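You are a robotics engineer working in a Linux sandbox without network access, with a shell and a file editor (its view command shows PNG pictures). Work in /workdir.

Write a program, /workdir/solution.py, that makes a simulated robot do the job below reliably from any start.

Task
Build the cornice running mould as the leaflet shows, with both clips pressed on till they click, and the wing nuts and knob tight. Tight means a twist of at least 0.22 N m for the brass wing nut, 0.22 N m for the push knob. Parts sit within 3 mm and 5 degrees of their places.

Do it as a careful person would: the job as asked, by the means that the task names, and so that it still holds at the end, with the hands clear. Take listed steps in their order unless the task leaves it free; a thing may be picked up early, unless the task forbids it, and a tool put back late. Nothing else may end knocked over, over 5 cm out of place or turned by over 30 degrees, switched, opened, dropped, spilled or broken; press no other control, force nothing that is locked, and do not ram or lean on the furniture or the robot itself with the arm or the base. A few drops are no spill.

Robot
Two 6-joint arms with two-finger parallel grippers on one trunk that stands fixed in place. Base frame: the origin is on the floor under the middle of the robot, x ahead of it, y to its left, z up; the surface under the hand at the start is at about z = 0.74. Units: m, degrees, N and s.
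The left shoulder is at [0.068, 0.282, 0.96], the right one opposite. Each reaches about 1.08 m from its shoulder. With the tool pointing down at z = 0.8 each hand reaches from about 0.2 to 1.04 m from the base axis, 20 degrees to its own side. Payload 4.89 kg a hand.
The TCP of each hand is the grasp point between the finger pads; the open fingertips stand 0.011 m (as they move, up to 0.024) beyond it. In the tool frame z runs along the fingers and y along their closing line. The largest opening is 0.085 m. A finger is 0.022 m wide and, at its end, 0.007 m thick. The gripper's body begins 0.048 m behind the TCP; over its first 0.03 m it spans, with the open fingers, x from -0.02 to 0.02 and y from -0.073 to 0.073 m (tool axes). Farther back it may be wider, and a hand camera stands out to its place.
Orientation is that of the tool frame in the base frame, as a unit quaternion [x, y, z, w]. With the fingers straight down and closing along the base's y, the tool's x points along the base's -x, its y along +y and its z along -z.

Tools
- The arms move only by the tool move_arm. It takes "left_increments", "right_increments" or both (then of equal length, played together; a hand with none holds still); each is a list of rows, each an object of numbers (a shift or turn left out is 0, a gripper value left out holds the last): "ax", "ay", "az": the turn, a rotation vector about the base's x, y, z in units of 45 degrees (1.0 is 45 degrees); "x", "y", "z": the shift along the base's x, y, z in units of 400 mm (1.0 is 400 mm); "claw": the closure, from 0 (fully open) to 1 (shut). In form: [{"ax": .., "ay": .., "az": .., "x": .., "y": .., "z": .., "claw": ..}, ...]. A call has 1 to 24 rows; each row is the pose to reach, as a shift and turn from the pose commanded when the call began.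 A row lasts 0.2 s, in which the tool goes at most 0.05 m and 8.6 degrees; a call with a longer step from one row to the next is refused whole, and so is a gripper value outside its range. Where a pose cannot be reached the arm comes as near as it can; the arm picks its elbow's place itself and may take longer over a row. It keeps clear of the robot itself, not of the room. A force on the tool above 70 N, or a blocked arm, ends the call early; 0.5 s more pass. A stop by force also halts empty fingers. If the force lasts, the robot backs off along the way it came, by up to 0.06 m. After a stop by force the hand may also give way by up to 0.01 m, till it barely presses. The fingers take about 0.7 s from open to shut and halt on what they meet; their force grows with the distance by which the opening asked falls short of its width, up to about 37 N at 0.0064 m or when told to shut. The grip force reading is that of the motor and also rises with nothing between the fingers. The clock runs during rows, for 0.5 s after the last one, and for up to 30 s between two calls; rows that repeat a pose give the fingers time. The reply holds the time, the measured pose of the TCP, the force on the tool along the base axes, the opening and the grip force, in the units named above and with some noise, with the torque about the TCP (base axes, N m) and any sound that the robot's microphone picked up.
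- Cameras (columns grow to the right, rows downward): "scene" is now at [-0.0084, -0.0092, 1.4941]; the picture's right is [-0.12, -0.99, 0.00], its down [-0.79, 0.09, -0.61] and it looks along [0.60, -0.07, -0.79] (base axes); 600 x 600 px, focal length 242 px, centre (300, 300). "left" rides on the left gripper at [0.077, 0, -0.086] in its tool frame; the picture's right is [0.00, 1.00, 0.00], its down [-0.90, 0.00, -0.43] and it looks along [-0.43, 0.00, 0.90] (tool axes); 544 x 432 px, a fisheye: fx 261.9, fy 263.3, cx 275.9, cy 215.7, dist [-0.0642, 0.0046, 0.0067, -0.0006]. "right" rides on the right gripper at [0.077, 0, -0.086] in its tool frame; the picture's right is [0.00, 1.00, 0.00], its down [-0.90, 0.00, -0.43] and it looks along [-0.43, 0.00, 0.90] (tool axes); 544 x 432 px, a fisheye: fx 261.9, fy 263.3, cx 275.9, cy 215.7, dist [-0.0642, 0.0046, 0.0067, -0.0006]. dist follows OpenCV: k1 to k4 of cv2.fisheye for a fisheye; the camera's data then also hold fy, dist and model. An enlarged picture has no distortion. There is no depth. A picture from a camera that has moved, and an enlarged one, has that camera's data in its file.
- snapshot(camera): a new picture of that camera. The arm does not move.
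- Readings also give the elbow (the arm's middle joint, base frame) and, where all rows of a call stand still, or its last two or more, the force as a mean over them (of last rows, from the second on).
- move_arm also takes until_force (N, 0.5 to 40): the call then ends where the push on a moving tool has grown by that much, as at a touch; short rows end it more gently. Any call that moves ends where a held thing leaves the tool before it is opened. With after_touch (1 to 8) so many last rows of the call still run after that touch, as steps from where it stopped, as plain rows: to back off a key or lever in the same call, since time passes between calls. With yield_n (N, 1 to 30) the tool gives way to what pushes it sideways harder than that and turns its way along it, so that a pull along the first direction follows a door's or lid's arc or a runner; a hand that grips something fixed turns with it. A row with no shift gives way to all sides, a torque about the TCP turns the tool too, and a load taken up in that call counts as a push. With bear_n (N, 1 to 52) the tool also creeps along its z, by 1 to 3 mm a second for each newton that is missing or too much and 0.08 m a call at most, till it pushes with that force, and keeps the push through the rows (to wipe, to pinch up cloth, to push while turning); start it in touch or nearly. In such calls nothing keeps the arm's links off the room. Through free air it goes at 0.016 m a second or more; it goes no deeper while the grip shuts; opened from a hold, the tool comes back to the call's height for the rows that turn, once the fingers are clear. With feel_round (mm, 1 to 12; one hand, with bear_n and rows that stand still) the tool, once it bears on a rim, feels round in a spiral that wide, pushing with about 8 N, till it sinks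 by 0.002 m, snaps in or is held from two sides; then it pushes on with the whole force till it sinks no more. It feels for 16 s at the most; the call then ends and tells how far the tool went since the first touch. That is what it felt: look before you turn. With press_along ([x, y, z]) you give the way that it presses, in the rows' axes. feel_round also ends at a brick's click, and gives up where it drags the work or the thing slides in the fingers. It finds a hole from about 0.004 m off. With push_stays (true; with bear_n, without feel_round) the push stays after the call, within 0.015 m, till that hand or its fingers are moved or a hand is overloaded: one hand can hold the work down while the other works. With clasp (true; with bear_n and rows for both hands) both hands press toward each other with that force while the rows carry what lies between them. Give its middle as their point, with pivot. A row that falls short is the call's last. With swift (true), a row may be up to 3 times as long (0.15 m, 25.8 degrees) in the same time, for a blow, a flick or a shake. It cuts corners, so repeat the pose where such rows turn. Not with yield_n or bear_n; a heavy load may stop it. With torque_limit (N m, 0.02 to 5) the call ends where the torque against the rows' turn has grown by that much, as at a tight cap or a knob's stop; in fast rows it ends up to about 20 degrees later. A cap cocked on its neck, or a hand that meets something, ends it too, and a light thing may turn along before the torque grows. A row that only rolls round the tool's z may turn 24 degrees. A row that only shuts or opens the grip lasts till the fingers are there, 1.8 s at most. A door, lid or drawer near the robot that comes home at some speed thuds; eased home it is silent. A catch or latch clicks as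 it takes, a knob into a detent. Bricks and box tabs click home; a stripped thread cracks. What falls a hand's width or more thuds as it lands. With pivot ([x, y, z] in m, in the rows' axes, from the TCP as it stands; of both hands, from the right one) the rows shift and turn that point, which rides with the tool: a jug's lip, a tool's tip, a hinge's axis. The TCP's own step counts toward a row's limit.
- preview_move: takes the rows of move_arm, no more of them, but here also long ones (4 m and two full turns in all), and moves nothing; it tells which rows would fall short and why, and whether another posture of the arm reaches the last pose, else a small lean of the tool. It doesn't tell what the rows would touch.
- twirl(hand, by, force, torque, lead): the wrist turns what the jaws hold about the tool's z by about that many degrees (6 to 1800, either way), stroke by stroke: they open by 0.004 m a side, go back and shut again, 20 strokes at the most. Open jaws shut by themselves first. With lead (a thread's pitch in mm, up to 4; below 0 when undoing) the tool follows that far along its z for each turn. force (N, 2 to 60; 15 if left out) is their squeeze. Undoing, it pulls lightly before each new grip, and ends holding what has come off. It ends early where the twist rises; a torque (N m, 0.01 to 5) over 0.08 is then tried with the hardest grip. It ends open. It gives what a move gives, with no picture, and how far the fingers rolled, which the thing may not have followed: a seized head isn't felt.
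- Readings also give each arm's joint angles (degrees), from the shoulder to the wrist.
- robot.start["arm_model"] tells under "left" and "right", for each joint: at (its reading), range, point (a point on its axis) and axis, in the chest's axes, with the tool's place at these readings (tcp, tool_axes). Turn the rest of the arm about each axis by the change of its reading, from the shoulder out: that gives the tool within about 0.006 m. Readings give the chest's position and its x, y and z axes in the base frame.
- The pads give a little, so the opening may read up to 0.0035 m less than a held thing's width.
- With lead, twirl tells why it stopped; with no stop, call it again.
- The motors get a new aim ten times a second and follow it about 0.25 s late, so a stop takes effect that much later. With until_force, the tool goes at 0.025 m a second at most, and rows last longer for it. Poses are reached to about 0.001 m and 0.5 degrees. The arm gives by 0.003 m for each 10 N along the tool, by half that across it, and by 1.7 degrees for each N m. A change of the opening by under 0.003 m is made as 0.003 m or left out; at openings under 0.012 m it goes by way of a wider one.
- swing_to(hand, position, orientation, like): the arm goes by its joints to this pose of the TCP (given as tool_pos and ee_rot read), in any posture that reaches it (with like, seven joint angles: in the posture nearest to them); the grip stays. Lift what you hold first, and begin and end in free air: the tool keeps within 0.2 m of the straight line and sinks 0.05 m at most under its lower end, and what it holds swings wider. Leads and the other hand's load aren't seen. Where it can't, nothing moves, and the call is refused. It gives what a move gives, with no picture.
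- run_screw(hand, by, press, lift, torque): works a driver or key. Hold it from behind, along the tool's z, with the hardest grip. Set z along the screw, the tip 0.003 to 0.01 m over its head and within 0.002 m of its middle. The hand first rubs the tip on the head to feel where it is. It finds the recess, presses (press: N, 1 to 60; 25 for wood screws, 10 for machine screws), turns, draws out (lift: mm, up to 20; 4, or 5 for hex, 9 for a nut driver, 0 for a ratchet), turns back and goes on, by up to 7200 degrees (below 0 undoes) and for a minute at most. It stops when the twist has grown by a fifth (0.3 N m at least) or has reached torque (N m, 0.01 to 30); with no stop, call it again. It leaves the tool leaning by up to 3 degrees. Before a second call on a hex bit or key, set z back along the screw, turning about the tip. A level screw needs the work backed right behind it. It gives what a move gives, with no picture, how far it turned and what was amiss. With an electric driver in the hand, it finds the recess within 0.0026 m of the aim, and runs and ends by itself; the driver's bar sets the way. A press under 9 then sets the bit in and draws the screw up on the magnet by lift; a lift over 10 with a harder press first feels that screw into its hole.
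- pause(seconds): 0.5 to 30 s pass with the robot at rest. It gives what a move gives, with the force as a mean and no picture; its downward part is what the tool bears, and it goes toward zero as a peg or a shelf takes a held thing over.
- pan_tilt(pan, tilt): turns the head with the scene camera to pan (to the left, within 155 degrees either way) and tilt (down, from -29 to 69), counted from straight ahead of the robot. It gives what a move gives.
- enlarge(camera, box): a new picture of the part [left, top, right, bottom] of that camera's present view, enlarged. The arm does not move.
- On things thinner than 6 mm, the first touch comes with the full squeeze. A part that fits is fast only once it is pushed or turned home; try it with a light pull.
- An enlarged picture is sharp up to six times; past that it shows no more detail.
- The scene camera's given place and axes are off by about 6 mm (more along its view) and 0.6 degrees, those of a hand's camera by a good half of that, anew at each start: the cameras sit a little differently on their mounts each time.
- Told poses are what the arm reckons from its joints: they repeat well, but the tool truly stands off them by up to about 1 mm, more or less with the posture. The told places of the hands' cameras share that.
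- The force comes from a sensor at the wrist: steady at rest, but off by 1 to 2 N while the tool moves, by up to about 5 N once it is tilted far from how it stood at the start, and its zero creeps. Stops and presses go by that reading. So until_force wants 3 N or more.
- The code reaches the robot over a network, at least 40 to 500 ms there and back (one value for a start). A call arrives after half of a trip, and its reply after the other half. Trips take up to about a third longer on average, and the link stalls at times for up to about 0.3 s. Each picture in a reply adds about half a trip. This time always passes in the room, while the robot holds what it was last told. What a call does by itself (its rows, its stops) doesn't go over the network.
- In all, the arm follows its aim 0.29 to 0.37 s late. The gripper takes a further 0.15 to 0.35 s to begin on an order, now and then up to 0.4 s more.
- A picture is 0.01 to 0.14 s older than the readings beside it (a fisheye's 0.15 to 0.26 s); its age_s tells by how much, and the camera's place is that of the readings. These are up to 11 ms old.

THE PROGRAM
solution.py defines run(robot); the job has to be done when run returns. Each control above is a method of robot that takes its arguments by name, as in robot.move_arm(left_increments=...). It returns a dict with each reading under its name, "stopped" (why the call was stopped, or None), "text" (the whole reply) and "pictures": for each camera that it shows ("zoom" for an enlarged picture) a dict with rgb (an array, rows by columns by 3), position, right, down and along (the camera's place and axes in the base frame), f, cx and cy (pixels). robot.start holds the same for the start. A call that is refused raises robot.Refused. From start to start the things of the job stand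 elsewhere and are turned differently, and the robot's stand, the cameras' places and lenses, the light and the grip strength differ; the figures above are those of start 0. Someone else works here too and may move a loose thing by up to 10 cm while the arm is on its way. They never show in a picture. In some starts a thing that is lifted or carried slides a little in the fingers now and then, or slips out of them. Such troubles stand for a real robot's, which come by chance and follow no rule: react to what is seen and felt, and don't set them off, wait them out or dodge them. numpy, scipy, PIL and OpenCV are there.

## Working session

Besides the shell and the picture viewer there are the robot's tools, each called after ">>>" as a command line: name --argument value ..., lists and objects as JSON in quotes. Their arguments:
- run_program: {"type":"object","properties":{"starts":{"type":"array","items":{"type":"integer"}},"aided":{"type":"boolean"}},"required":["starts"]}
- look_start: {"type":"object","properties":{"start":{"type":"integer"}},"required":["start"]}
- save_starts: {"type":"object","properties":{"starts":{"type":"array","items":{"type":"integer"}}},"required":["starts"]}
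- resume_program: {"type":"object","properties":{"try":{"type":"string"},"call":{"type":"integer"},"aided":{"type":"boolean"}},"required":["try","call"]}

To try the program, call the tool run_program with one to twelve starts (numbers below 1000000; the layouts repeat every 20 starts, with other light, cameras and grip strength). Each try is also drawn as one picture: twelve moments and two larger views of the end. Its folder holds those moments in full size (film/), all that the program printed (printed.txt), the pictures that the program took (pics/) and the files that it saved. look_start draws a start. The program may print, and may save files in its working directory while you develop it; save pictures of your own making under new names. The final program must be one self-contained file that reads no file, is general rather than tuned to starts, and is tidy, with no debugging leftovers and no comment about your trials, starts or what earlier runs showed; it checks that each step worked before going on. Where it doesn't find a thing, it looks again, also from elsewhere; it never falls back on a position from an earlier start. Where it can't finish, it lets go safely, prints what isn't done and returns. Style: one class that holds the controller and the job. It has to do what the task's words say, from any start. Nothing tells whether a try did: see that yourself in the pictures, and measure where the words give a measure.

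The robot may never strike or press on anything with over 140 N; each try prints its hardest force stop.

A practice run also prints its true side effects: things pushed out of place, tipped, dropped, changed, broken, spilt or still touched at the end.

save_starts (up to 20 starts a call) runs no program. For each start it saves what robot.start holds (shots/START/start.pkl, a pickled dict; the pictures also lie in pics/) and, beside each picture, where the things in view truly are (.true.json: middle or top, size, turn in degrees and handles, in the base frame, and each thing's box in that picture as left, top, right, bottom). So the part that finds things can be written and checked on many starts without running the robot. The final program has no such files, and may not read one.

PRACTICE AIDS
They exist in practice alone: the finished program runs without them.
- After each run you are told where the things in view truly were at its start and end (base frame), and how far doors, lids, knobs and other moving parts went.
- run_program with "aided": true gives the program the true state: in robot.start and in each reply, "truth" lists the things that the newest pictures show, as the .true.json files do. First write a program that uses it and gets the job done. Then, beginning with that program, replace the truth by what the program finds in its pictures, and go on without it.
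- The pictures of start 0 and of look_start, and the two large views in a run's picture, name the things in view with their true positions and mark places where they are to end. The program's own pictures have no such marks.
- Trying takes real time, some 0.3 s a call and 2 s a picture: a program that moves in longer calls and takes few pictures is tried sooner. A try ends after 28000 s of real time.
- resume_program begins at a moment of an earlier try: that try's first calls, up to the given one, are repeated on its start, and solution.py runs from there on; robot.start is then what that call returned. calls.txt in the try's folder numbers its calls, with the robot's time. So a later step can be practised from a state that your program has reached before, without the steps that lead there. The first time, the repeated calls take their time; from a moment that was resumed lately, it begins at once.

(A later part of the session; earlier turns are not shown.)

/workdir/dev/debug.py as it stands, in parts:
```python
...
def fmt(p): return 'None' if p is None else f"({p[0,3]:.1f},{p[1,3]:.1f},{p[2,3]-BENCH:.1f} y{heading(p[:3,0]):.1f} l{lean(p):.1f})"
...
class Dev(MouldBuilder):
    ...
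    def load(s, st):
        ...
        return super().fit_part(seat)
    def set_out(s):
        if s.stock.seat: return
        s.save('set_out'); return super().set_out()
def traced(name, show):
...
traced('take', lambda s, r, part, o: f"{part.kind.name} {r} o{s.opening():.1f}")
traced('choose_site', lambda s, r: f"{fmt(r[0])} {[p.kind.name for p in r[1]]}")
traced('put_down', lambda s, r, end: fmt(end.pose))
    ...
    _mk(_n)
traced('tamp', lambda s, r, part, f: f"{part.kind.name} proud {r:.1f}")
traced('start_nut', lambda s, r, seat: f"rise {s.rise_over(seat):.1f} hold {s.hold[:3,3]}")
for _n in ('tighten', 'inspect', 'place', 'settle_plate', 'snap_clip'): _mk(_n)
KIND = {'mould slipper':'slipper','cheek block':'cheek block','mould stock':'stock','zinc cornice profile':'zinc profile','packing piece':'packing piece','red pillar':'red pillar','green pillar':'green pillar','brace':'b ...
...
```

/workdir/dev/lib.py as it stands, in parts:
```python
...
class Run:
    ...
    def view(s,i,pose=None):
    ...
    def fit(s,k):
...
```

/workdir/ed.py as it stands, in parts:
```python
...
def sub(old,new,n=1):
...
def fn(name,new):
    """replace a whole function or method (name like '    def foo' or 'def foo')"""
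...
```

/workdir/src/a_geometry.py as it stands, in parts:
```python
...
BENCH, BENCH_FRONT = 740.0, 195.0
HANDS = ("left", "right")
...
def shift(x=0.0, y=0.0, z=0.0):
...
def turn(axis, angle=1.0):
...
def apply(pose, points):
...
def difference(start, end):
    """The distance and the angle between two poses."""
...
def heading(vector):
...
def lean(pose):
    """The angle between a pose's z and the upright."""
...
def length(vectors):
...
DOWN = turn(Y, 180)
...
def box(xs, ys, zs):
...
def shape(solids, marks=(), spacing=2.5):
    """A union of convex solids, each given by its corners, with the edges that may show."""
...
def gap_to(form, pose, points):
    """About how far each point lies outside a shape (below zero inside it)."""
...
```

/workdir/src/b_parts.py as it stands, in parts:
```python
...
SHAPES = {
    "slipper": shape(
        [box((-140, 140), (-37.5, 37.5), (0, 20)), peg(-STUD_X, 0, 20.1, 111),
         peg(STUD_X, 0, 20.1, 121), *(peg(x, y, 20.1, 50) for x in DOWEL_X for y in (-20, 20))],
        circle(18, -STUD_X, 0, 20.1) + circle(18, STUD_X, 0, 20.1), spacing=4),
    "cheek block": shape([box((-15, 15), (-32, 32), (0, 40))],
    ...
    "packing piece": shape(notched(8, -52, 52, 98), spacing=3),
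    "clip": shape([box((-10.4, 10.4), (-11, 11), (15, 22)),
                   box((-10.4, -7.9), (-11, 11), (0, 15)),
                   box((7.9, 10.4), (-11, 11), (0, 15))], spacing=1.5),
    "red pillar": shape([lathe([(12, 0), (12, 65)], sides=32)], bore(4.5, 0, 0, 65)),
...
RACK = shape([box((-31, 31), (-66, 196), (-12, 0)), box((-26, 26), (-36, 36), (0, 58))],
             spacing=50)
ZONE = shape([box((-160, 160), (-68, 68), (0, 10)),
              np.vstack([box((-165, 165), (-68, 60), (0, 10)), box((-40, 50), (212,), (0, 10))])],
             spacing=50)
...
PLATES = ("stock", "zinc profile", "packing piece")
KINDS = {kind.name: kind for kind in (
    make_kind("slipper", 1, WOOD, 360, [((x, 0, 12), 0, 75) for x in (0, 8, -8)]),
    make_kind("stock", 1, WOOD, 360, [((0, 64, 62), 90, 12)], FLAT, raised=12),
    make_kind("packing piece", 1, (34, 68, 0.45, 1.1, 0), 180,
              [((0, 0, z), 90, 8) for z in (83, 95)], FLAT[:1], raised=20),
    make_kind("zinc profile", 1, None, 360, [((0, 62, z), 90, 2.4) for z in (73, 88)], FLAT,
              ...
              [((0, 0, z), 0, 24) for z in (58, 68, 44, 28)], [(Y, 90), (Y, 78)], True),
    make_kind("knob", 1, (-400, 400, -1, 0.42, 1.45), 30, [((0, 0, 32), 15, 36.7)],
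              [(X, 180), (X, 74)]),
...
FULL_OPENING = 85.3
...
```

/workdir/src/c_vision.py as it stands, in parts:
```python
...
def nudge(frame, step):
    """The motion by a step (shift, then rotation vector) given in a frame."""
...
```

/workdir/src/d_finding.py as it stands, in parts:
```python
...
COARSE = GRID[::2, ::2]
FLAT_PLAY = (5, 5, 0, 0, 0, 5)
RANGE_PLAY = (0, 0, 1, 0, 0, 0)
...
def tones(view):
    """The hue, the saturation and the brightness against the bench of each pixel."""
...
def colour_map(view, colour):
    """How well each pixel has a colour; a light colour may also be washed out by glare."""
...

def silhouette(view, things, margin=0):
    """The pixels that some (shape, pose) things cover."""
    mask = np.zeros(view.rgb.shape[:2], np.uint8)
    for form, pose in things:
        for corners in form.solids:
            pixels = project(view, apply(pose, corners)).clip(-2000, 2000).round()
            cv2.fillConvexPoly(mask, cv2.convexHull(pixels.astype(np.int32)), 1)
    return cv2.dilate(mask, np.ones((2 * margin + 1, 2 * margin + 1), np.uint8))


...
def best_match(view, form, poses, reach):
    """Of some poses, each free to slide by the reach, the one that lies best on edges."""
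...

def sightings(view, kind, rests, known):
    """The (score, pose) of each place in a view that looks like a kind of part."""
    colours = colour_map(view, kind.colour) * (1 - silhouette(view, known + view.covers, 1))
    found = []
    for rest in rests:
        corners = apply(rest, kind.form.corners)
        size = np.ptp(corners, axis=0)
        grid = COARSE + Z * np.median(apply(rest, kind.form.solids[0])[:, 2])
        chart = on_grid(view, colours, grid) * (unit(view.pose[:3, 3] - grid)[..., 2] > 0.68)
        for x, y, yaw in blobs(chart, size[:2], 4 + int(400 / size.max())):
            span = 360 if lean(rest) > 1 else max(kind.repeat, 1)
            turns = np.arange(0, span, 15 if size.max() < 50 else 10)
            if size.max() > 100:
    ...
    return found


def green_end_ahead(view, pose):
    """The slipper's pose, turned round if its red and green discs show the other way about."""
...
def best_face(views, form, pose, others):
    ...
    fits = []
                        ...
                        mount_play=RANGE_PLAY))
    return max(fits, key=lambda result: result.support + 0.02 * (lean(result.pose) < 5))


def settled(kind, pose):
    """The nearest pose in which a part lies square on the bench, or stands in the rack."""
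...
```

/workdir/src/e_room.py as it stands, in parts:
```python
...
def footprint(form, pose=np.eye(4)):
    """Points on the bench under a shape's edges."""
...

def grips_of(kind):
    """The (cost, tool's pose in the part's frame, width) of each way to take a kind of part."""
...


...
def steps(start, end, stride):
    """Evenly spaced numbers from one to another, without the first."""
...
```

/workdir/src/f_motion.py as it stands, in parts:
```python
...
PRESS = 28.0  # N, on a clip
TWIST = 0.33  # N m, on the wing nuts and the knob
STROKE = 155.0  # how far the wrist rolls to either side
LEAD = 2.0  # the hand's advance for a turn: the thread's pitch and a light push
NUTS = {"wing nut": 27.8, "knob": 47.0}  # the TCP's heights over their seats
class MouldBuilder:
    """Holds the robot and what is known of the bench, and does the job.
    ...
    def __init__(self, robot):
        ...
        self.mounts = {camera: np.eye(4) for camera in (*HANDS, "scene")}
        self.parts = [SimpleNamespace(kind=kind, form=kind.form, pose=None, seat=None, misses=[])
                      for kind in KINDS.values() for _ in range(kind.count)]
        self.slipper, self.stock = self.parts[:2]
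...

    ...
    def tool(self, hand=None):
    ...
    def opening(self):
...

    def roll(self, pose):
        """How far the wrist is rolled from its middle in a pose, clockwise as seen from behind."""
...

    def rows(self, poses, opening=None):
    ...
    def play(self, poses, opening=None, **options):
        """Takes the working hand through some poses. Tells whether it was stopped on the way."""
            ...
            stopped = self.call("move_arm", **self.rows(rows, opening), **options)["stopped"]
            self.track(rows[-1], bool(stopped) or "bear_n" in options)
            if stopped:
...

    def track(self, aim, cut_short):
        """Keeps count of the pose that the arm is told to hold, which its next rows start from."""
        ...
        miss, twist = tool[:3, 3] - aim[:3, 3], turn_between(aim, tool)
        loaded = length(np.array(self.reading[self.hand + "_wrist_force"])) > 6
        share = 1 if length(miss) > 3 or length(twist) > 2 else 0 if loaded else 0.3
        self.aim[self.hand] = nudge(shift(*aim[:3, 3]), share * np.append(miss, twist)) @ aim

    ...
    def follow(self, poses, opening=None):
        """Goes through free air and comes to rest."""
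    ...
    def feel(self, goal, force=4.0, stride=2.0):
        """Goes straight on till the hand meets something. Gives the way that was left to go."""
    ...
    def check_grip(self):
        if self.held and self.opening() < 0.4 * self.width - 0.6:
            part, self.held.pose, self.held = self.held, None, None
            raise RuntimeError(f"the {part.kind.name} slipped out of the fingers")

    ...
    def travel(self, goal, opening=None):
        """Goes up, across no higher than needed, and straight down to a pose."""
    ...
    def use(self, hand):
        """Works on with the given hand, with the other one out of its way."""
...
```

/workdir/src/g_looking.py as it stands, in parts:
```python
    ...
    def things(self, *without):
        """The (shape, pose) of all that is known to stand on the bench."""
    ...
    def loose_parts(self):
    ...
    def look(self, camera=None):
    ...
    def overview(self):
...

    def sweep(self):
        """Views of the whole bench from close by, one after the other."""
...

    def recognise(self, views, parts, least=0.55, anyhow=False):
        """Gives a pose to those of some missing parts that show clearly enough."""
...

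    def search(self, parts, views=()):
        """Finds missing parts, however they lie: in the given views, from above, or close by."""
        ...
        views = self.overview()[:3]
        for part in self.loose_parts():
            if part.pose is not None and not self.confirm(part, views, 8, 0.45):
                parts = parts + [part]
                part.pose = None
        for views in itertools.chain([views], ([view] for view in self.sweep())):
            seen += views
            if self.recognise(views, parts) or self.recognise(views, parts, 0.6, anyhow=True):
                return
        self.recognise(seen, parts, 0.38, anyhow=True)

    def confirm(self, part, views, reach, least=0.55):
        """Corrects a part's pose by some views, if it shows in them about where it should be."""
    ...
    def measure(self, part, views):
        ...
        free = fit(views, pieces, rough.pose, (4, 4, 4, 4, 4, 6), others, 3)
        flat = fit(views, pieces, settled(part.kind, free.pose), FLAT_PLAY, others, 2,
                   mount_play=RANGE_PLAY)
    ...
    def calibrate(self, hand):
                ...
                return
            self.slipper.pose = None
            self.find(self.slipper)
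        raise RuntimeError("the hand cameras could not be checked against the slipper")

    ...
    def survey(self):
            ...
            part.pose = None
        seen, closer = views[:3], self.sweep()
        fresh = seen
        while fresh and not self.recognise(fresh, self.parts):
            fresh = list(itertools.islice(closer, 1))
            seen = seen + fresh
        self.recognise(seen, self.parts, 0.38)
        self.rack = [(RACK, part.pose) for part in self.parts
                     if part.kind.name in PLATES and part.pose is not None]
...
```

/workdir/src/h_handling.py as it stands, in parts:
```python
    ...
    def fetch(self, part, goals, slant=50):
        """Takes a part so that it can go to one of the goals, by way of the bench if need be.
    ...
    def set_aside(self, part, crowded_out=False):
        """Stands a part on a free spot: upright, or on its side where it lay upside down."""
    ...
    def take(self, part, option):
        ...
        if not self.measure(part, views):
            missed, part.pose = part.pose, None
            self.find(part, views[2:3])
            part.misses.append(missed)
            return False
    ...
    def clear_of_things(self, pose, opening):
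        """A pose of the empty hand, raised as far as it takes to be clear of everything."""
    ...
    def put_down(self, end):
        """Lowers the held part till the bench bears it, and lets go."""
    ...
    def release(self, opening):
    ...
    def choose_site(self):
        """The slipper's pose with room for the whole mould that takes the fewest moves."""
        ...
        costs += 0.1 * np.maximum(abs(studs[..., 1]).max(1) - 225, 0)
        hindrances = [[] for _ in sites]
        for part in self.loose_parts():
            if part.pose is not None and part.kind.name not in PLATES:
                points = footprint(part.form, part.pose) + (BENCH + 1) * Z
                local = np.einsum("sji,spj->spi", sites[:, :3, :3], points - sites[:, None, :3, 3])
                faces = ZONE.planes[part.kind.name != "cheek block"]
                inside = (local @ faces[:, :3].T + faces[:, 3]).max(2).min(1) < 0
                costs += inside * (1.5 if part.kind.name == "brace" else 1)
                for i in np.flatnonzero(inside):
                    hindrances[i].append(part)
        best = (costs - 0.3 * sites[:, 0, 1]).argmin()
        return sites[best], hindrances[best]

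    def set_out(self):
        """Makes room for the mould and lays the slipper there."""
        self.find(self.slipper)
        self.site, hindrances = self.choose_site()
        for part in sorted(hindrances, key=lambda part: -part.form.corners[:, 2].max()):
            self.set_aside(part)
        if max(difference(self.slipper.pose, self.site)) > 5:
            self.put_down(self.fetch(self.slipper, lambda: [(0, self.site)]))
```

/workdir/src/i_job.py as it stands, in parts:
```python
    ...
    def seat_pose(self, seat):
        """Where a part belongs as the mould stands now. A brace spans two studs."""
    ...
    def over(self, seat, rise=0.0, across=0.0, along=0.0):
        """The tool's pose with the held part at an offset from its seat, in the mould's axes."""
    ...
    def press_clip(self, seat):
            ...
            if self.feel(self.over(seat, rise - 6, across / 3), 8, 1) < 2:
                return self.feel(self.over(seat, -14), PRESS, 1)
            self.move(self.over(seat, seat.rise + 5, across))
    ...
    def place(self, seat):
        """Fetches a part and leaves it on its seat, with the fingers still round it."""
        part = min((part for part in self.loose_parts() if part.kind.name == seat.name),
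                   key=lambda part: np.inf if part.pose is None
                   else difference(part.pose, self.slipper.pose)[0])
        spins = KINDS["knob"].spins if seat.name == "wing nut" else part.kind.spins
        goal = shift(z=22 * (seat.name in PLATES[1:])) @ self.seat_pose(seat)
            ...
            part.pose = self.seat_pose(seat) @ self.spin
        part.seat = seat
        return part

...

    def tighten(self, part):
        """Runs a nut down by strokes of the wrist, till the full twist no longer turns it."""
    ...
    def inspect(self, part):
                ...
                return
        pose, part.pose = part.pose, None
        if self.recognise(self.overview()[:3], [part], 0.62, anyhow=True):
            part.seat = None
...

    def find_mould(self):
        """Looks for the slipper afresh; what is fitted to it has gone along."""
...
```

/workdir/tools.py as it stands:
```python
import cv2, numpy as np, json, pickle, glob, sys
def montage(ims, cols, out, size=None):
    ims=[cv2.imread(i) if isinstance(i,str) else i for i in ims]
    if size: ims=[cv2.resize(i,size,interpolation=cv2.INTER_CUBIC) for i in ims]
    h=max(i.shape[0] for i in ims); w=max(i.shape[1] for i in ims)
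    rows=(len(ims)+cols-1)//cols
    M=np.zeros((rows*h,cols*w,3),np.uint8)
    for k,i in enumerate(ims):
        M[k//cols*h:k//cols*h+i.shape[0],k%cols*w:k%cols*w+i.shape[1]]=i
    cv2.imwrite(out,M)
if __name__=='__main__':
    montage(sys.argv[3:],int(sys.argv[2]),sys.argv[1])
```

View /workdir/tmp/a.png

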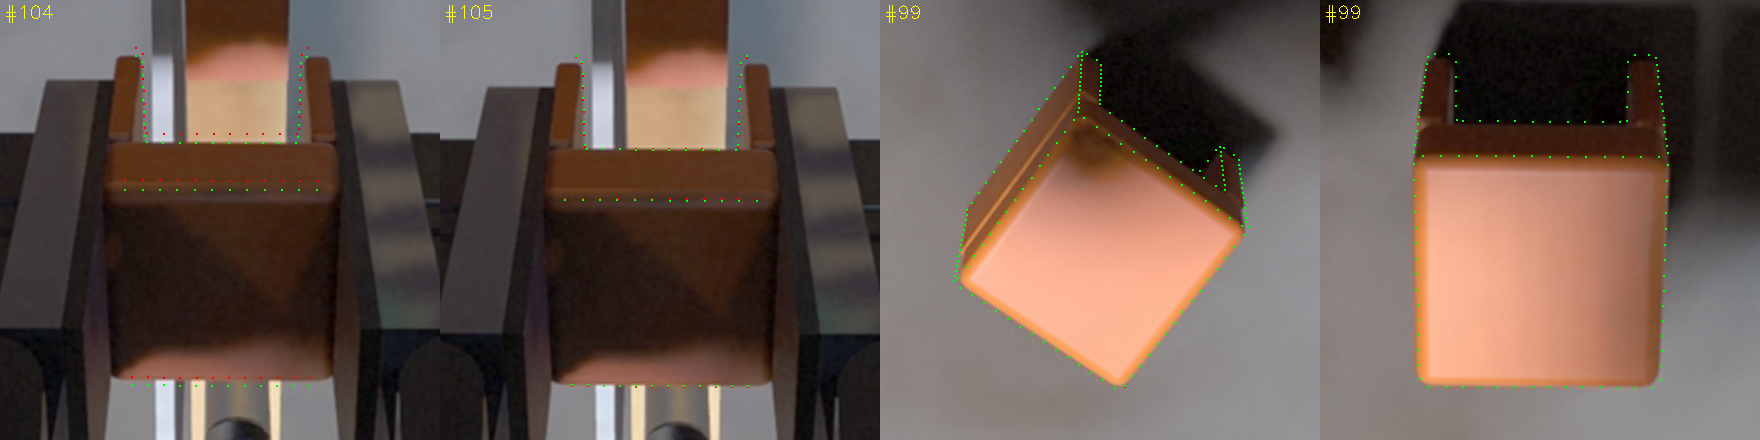

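```bash
cd /workdir && cat > dev/t8.py <<'EOF'
exec(open('/workdir/dev/lib.py').read())
cases=[]
for name in ('017_start23','017_start4','015_start4'):
    R=Run(name); n=0
    for k,f in enumerate(R.F):
        if f['name']=='clip' and f['play'] in ((1,.3,.1,.1,.2,.5),(4,4,4,4,4,6)): cases.append(R.fit(k))
def model(a,b,c,t,li,lo,lb):
    return shape([box((-a,a),(-b,b),(c,t)),box((-lo,-li),(-lb,lb),(0,c)),box((li,lo),(-lb,lb),(0,c))],spacing=1.5)
def ev(p):
    m=model(*p); out=[[],[]]; dx=[]
    for f in cases:
        r=fit(f.views,[(m,np.eye(4))],f.start,f.play,f.others,f.reach,f.frame)
        out[f.frame is None].append(r.support)
        if f.frame is None and r.support>.6: dx.append(apply(r.pose,[0,0,0])[2]-BENCH)
    print(p,np.round([np.mean(out[0]),np.min(out[0]),np.mean(out[1]),np.mean(dx)],3))
print(len(cases))
ev((10.4,11,15,22,7.9,10.4,11))
ev((10.0,10.6,14.5,21.6,8.1,10.2,10.8))
ev((10.1,10.6,14.5,21.6,7.9,10.2,10.6))
ev((10.1,10.5,15,21.6,7.9,10.2,10.5))
ev((10.1,10.6,15,22,7.9,10.2,10.6))
ev((10.2,10.7,15.5,22,7.9,10.2,10.5))
ev((10.2,10.7,15.5,22,7.7,10.2,10.3))
ev((10.2,10.7,15,22,7.7,10.2,10.3))
EOF
python3 dev/t8.py
```

```text
26
(10.4, 11, 15, 22, 7.9, 10.4, 11) [ 0.67  0.57  0.65 -0.65]
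(10.0, 10.6, 14.5, 21.6, 8.1, 10.2, 10.8) [0.78 0.66 0.62 1.12]
(10.1, 10.6, 14.5, 21.6, 7.9, 10.2, 10.6) [0.75 0.66 0.62 1.15]
(10.1, 10.5, 15, 21.6, 7.9, 10.2, 10.5) [0.67 0.56 0.62 0.81]
(10.1, 10.6, 15, 22, 7.9, 10.2, 10.6) [0.74 0.65 0.62 0.81]
(10.2, 10.7, 15.5, 22, 7.9, 10.2, 10.5) [0.72 0.62 0.64 0.6 ]
(10.2, 10.7, 15.5, 22, 7.7, 10.2, 10.3) [0.69 0.56 0.63 0.48]
(10.2, 10.7, 15, 22, 7.7, 10.2, 10.3) [0.71 0.63 0.62 0.58]
```

```bash
cd /workdir && python3 - <<'EOF'
s=open('dev/t8.py').read(); exec(s[:s.index('print(len')])
ev((10.4,10.7,14.3,21.6,8.0,10.4,10.8))
ev((10.4,10.7,14.3,21.6,8.1,10.4,10.4))
ev((10.3,10.7,14.5,21.8,8.1,10.3,10.5))
ev((10.3,10.6,14.0,21.8,8.1,10.3,10.4))
ev((10.3,10.6,14.3,22,8.1,10.3,10.3))
ev((10.3,10.8,14.7,22,8.1,10.3,10.5))
EOF
```

```text
(10.4, 10.7, 14.3, 21.6, 8.0, 10.4, 10.8) [0.77 0.72 0.67 0.48]
(10.4, 10.7, 14.3, 21.6, 8.1, 10.4, 10.4) [0.78 0.71 0.65 0.63]
(10.3, 10.7, 14.5, 21.8, 8.1, 10.3, 10.5) [0.78 0.72 0.65 0.76]
(10.3, 10.6, 14.0, 21.8, 8.1, 10.3, 10.4) [0.77 0.69 0.64 0.99]
(10.3, 10.6, 14.3, 22, 8.1, 10.3, 10.3) [0.77 0.69 0.63 0.83]
(10.3, 10.8, 14.7, 22, 8.1, 10.3, 10.5) [0.75 0.67 0.65 0.38]
```

```bash
cd /workdir && python3 - <<'EOF'
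from ed import *
sub('''box((-10.4, 10.4), (-11, 11), (15, 22)),
                   box((-10.4, -7.9), (-11, 11), (0, 15)),
                   box((7.9, 10.4), (-11, 11), (0, 15))''','''box((-10.4, 10.4), (-10.7, 10.7), (14.3, 21.6)),
                   box((-10.4, -8), (-10.8, 10.8), (0, 14.3)),
                   box((8, 10.4), (-10.8, 10.8), (0, 14.3))''')
sub('15, 36.7)]','15, 38)]')
sub('''    return max(fits, key=lambda result: result.support + 0.02 * (lean(result.pose) < 5))''',
'''    return max(fits, key=lambda result: result.support + 0.02 * (lean(result.pose) < 5)
               - difference(pose, result.pose)[1] / 10000)''')
fn("def settled",'''
def settled(form, pose):
    """The nearest pose in which a part lies square on the bench, the rack or the mould."""
    axes = np.vstack([pose[:3, :3].T, -pose[:3, :3].T])
    up, middle = axes[axes[:, 2].argmax()], apply(pose, form.middle)
    pose = nudge(shift(*middle), np.append((0, 0, 0), np.degrees(np.cross(up, Z)))) @ pose
    lowest = apply(pose, form.corners)[:, 2].min() - BENCH
    return shift(z=min(np.subtract(FLOORS, lowest), key=abs)) @ pose
''')
sub("settled(part.kind, free.pose)","settled(part.form, free.pose)")
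sub("FLAT_PLAY = (5","FLOORS = (0, 12, 20, 60)\nFLAT_PLAY = (5")
sub('''def sightings(view, kind, rests, known):
    """The (score, pose) of each place in a view that looks like a kind of part."""
    colours = colour_map(view, kind.colour) * (1 - silhouette(view, known + view.covers, 1))
''','''def sightings(view, kind, rests, colours):
    """The (score, pose) of each place in a view that looks like a kind of part."""
''')
sub('''def silhouette(''','''def standing_out(view, ground):
    """How much each pixel differs in colour from most of those in a mask."""
    hue, saturation, _ = tones(view)
    return np.clip(np.hypot((hue - np.median(hue[ground])) / 10,
                            (saturation - np.median(saturation[ground])) / 0.2) - 0.5, 0, 1)


def silhouette(''')
fn("    def recognise",'''
    def recognise(self, views, parts, least=0.55, fallen=False):
        """Gives a pose to those of some missing parts that show clearly enough."""
        for kind in KINDS.values():
            missing = [part for part in parts if part.kind is kind and part.pose is None]
            found = [sighting for view in views if missing
                     for sighting in self.sightings(view, kind, fallen)]
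            for score, pose in sorted(found, key=lambda sighting: -sighting[0]):
                taken = [part.pose for part in self.parts
                         if part.kind is kind and part.pose is not None]
                taken += [miss for part in missing for miss in part.misses
                          if abs(lean(miss) - lean(pose)) < 30]
                middle = [apply(pose, kind.form.middle)]
                if missing and score > least and all(
                        gap_to(kind.form, at, middle)[0] > 8 for at in taken):
                    missing.pop().pose = pose
        return all(part.pose is not None for part in parts)
''')
fn("    def sightings",'''
    def sightings(self, view, kind, fallen):
        """Where a kind of part shows: upright or, once fallen, any way up and on the slipper too."""
        if kind.name == "zinc profile":
            return self.zinc_sightings(view)
        colours = colour_map(view, kind.colour) * (1 - silhouette(view, view.covers, 1))
        if kind.name == "slipper":
            return [(score, green_end_ahead(view, pose))
                    for score, pose in sightings(view, kind, kind.rests, colours)]
        others = self.things(self.slipper)[len(self.rack):]
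        slipper = self.things(*self.parts[1:])[len(self.rack):]
        colours *= 1 - silhouette(view, others, 1)
        rests = kind.rests if fallen or "pillar" in kind.name else kind.rests[:1]
        found = sightings(view, kind, rests, colours * (1 - silhouette(view, slipper, 1)))
        board = silhouette(view, slipper) > silhouette(view, others + view.covers)
        if fallen and board.any():
            found += sightings(view, kind, [shift(z=20) @ rest for rest in rests],
                               colours * standing_out(view, board) * silhouette(view, slipper, 12))
        return found

    def zinc_sightings(self, view):
        """The zinc has the bench's colour: it is sought by its edges alone, along the rack."""
        slots = [at for _, at in self.rack[:1]] or [self.stock.pose] * (self.stock.pose is not None)
        form, found = SHAPES["zinc profile"], []
        for slot, aside in itertools.product(slots, (-120, -90, -60, -30, 30, 60, 90, 120)):
            pose = best_match(view, form, [slot @ shift(aside)], 16)
            result = fit([view], [(form, np.eye(4))], pose, FLAT_PLAY, self.things(), 2,
                         mount_play=(3, 3, 6, 0, 0, 0))
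            found.append((result.support * min(1, result.count / 100), result.pose))
        return found
''')
fn("    def sweep",'''
    def look_down(self, x, y):
        """A hand's view of a place on the bench."""
        self.use(HANDS[y < 0] if abs(y) > 100 else self.hand)
        above = shift(np.clip(x + 40, 330 + 0.1 * abs(y), 560), np.clip(y, -400, 400), BENCH + 210)
        self.travel(self.clear_of_things(above @ DOWN, FULL_OPENING), FULL_OPENING)
        return self.look()

    def sweep(self):
        """Views of the whole bench from close by, one after the other."""
        for side in -1, 1:
            for x, y in (320, 330), (290, 110), (480, 110), (500, 360):
                yield [self.look_down(x, y * side)]

    def outlooks(self, parts):
        """Groups of views: of where some parts were last, of the whole bench, and from close by."""
        for part in parts:
            if part.last is not None:
                yield [self.look_down(*part.last[:2].tolist())]
        yield self.overview()[:3]
        yield from self.sweep()

    def lose(self, part):
        part.last, part.pose, part.seat = apply(part.pose, part.form.middle), None, None
''')
fn("    def search",'''
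    def search(self, parts, outlooks, fallen=True):
        """Looks for missing parts till they show clearly; else takes the likeliest places."""
        seen = []
        for views in outlooks if parts else ():
            seen += views
            if self.recognise(views, parts, 0.58 if fallen else 0.55, fallen):
                return
        self.recognise(seen, parts, 0.38, fallen)
''')
fn("    def find",'''
    def find(self, *parts):
        missing = [part for part in parts if part.pose is None]
        self.search(missing, self.outlooks(missing))
        for part in missing:
            if part.pose is None:
                part.misses = []
                raise RuntimeError(f"the {part.kind.name} is nowhere to be seen")
''')
sub('''        seen, closer = views[:3], self.sweep()
        fresh = seen
        while fresh and not self.recognise(fresh, self.parts):
            fresh = list(itertools.islice(closer, 1))
            seen = seen + fresh
        self.recognise(seen, self.parts, 0.38)
''','''        self.search(self.loose_parts(), itertools.chain([views[:3]], self.sweep()), fallen=False)
''')
sub('''            self.slipper.pose = None
            self.find(self.slipper)
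        raise''','''            self.lose(self.slipper)
            self.find(self.slipper)
        raise''')
sub('''            missed, part.pose = part.pose, None
            self.find(part, views[2:3])
''','''            missed = part.pose
            self.lose(part)
            self.find(part)
''')
sub('''            part, self.held.pose, self.held = self.held, None, None
''','''            part, self.held = self.held, None
            self.lose(part)
''')
sub('''        self.parts = [SimpleNamespace(kind=kind, form=kind.form, pose=None, seat=None, misses=[])
''','''        self.parts = [SimpleNamespace(kind=kind, form=kind.form, pose=None, seat=None, last=None,
                                      misses=[], turned=0)
''')
sub('''        loaded = length(np.array(self.reading[self.hand + "_wrist_force"])) > 6
        share = 1 if length(miss) > 3 or length(twist) > 2 else 0 if loaded else 0.3
''','''        loaded = not cut_short and length(np.array(self.reading[self.hand + "_wrist_force"])) > 6
        share = 0 if loaded else 1 if length(miss) > 3 or length(twist) > 2 else 0.3
''')
sub('''self.track(rows[-1], bool(stopped) or "bear_n" in options)''','''self.track(rows[-1], bool(stopped))''')
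sub("self.feel(self.over(seat, -14), PRESS, 1)","self.feel(self.over(seat, -20), PRESS, 1.3)")
fn("    def tighten",'''
    def regrip(self, part):
        """Takes a fresh grip on a nut, with the wrist rolled back. Gives the idle torque reading."""
        grip = part.pose @ turn(Z, part.kind.grips[0][1]) @ DOWN
        height = self.seat_pose(part.seat)[2, 3] + NUTS[part.kind.name]
        middle = (shift(*part.pose[:2, 3], height)
                  @ turn(Z, heading(-grip[:3, 0]) + self.roll(grip)) @ DOWN)
        start = (self.roll(grip) + STROKE) % part.kind.repeat - STROKE
        if self.opening() < 52:
            self.release(56)
        if self.tool()[2, 3] > height + 15:
            self.travel(middle @ turn(Z, start), 56)
        self.follow([middle @ turn(Z, angle) for angle in steps(self.roll(self.tool()), start, 22)])
        idle = self.twist()
        self.play([self.aim[self.hand]], 0)
        if self.opening() < 12:
            self.lose(part)
            raise RuntimeError(f"the {part.kind.name} came off its stud")
        return idle

    def wind(self, part, angles, **options):
        """Turns a gripped nut on through some angles. Tells whether the hand was stopped."""
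        aim, start = self.aim[self.hand], self.roll(self.tool())
        stopped = self.play([aim @ turn(Z, angle) @ shift(z=LEAD * angle / 360) for angle in angles],
                            **options)
        angle = self.roll(self.tool()) - start
        part.pose, part.turned = part.pose @ turn(Z, -angle), part.turned + angle
        return stopped

    def tighten(self, part):
        """Runs a nut down by long strokes, then by small steps till it holds the full twist."""
        snug = False
        for _ in range(28):
            idle = self.regrip(part)
            room = STROKE - self.roll(self.tool())
            if not snug:
                snug = self.wind(part, steps(0, room, 12), torque_limit=0.12)
                continue
            for angle in np.arange(0, room, 3):
                self.wind(part, [3, 3])
                if self.twist() - idle > TWIST:
                    self.release(56)
                    if part.turned < 1100:
                        raise RuntimeError(f"the {part.seat.title} jammed on its thread")
                    part.pose[2, 3] = self.seat_pose(part.seat)[2, 3]
                    return
                snug = angle < 45 or self.twist() - idle > 0.09
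                if not snug:
                    break
        raise RuntimeError(f"the {part.seat.title} did not come tight")
''')
sub('''    def roll(self, pose):''','''    def twist(self):
        """The torque on the hand about the upright, against a clockwise turn."""
        return self.reading[self.hand + "_moment"][2]

    def roll(self, pose):''')
sub('''        pose, part.pose = part.pose, None
        if self.recognise(self.overview()[:3], [part], 0.62, anyhow=True):''','''        pose, part.pose = part.pose, None
        if self.recognise(self.overview()[:3], [part], 0.62, fallen=True):''')
sub("        part.seat = seat\n","        part.seat, part.turned = seat, 0\n")
# hindrances
sub('''        hindrances = [[] for _ in sites]
        for part in self.loose_parts():
            if part.pose is not None and part.kind.name not in PLATES:
                points = footprint(part.form, part.pose) + (BENCH + 1) * Z
                local = np.einsum("sji,spj->spi", sites[:, :3, :3], points - sites[:, None, :3, 3])
                faces = ZONE.planes[part.kind.name != "cheek block"]
                inside = (local @ faces[:, :3].T + faces[:, 3]).max(2).min(1) < 0
                costs += inside * (1.5 if part.kind.name == "brace" else 1)
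                for i in np.flatnonzero(inside):
                    hindrances[i].append(part)
        best = (costs - 0.3 * sites[:, 0, 1]).argmin()
        return sites[best], hindrances[best]
''','''        for part in self.loose_parts():
            costs += in_the_way(part, sites) * (1.5 if part.kind.name == "brace" else 1)
        return sites[(costs - 0.3 * sites[:, 0, 1]).argmin()]

    def clear_site(self, wanted=None):
        """Moves the loose parts out of the mould's way, but for the kind that is wanted next."""
        self.find(*self.loose_parts())
        for part in sorted(self.loose_parts(), key=lambda part: -part.form.corners[:, 2].max()):
            if part.kind.name != wanted and in_the_way(part, self.site[None])[0]:
                self.set_aside(part)
''')
fn("    def set_out",'''
    def set_out(self):
        """Makes room for the mould and lays the slipper there."""
        self.find(*self.parts)
        self.site = self.choose_site()
        self.clear_site()
        if max(difference(self.slipper.pose, self.site)) > 5:
            self.put_down(self.fetch(self.slipper, lambda: [(0, self.site)]))
''')
sub('''def grips_of(''','''def in_the_way(part, sites):
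    """For each of some sites of the mould, whether a loose part lies where it is to be built."""
    if part.pose is None or part.kind.name in PLATES:
        return np.zeros(len(sites), bool)
    points = footprint(part.form, part.pose) + (BENCH + 1) * Z
    local = np.einsum("sji,spj->spi", sites[:, :3, :3], points - sites[:, None, :3, 3])
    faces = ZONE.planes[part.kind.name != "cheek block"]
    return (local @ faces[:, :3].T + faces[:, 3]).max(2).min(1) < 0


def grips_of(''')
sub('''        part = min((part for part in self.loose_parts() if part.kind.name == seat.name),
                   key=lambda part: np.inf if part.pose is None
                   else difference(part.pose, self.slipper.pose)[0])
''','''        self.clear_site(seat.name)
        part = min((part for part in self.loose_parts() if part.kind.name == seat.name),
                   key=lambda part: difference(part.pose, self.slipper.pose)[0])
''')
sub('''f"{fmt(r[0])} {[p.kind.name for p in r[1]]}"''','fmt(r)')
sub('''traced('tamp',''','''def _wind(s, part, angles, **k):
    r = MouldBuilder.wind(s, part, angles, **k)
    if len(angles) == 2: s.tw = getattr(s, 'tw', []) + [s.twist()]
    return r
Dev.wind = _wind
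traced('tighten', lambda s, r, part: f"turned {part.turned:.0f} idle {s.twist()} {s.__dict__.pop('tw', [])}")
traced('tamp',''')
sub("for _n in ('tighten', 'inspect'","for _n in ('inspect'")
EOF
cat > dev/t9.py <<'EOF'
exec(open('/workdir/dev/lib.py').read())
R=Run('017_start4'); st=pickle.load(open(R.dir+'/state_103.pkl','rb'))
class Rb: start=pickle.load(open('/workdir/shots/0/start.pkl','rb'))
m=MouldBuilder(Rb)
for p,(pose,i) in zip(m.parts,st['parts']): p.pose=pose
m.rack=[(RACK,p) for p in st['rack_']]
ims=[]
for i,v in enumerate(R.V):
    if 103<v[5]<160 and v[0].get('model')=='fisheye':
        w=R.view(i); t=time.time(); f=sorted(m.sightings(w,KINDS['clip'],True),key=lambda s:-s[0])[:2]
        print(i,round(time.time()-t,1),[(round(s,2),(apply(p,SHAPES['clip'].middle)).round().tolist(),round(lean(p))) for s,p in f])
EOF
python3 dev/t9.py | head -7
```

```text
Traceback (most recent call last):
  File "/workdir/dev/t9.py", line 10, in <module>
    w=R.view(i); t=time.time(); f=sorted(m.sightings(w,KINDS['clip'],True),key=lambda s:-s[0])[:2]
                                         ~~~~~~~~~~~^^^^^^^^^^^^^^^^^^^^^^
  File "/workdir/solution.py", line 1123, in sightings
    flat = fit(views, pieces, settled(part.kind, free.pose), FLAT_PLAY, others, 2,
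            ^^^^^^^^^^^^^^^^^^^^^^^^^^^^^^^^^^^^^^^^^^^^^^^^^^^^^^^^^^^^^^^^^^^^^^
  File "/workdir/solution.py", line 722, in sightings
NameError: name 'known' is not defined
```

```bash
cd /workdir && python3 - <<'EOF'
from ed import *
sub("def sightings(view, kind, rests, colours):","def sightings(view, kind, rests, colours, known):")
sub("kind.rests, colours)]","kind.rests, colours, ())]")
sub('''        found = sightings(view, kind, rests, colours * (1 - silhouette(view, slipper, 1)))
''','''        found = sightings(view, kind, rests, colours * (1 - silhouette(view, slipper, 1)),
                          others + slipper)
''')
sub('''            found += sightings(view, kind, [shift(z=20) @ rest for rest in rests],
                               colours * standing_out(view, board) * silhouette(view, slipper, 12))
''','''            colours *= standing_out(view, board) * silhouette(view, slipper, 12)
            found += sightings(view, kind, [shift(z=20) @ rest for rest in rests], colours, others)
''')
EOF
python3 build.py; python3 dev/t9.py | head -7
```

```text
38 1.2 [(np.float64(0.79), [338.0, 104.0, 770.0], 89), (np.float64(0.7), [338.0, 104.0, 771.0], 91)]
40 0.3 [(np.float64(0.19), [326.0, -81.0, 771.0], 170), (np.float64(0.18), [321.0, -79.0, 771.0], 0)]
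42 2.2 [(np.float64(0.35), [334.0, 43.0, 770.0], 90), (np.float64(0.32), [333.0, 43.0, 771.0], 0)]
44 1.8 [(np.float64(0.27), [353.0, 266.0, 751.0], 179), (np.float64(0.27), [483.0, 52.0, 751.0], 179)]
46 1.8 [(np.float64(0.29), [349.0, 252.0, 750.0], 86), (np.float64(0.27), [353.0, 267.0, 751.0], 179)]
48 1.9 [(np.float64(0.33), [333.0, 45.0, 770.0], 91), (np.float64(0.28), [349.0, 252.0, 750.0], 86)]
50 1.9 [(np.float64(0.33), [333.0, 47.0, 770.0], 91), (np.float64(0.26), [353.0, 266.0, 751.0], 180)]
```

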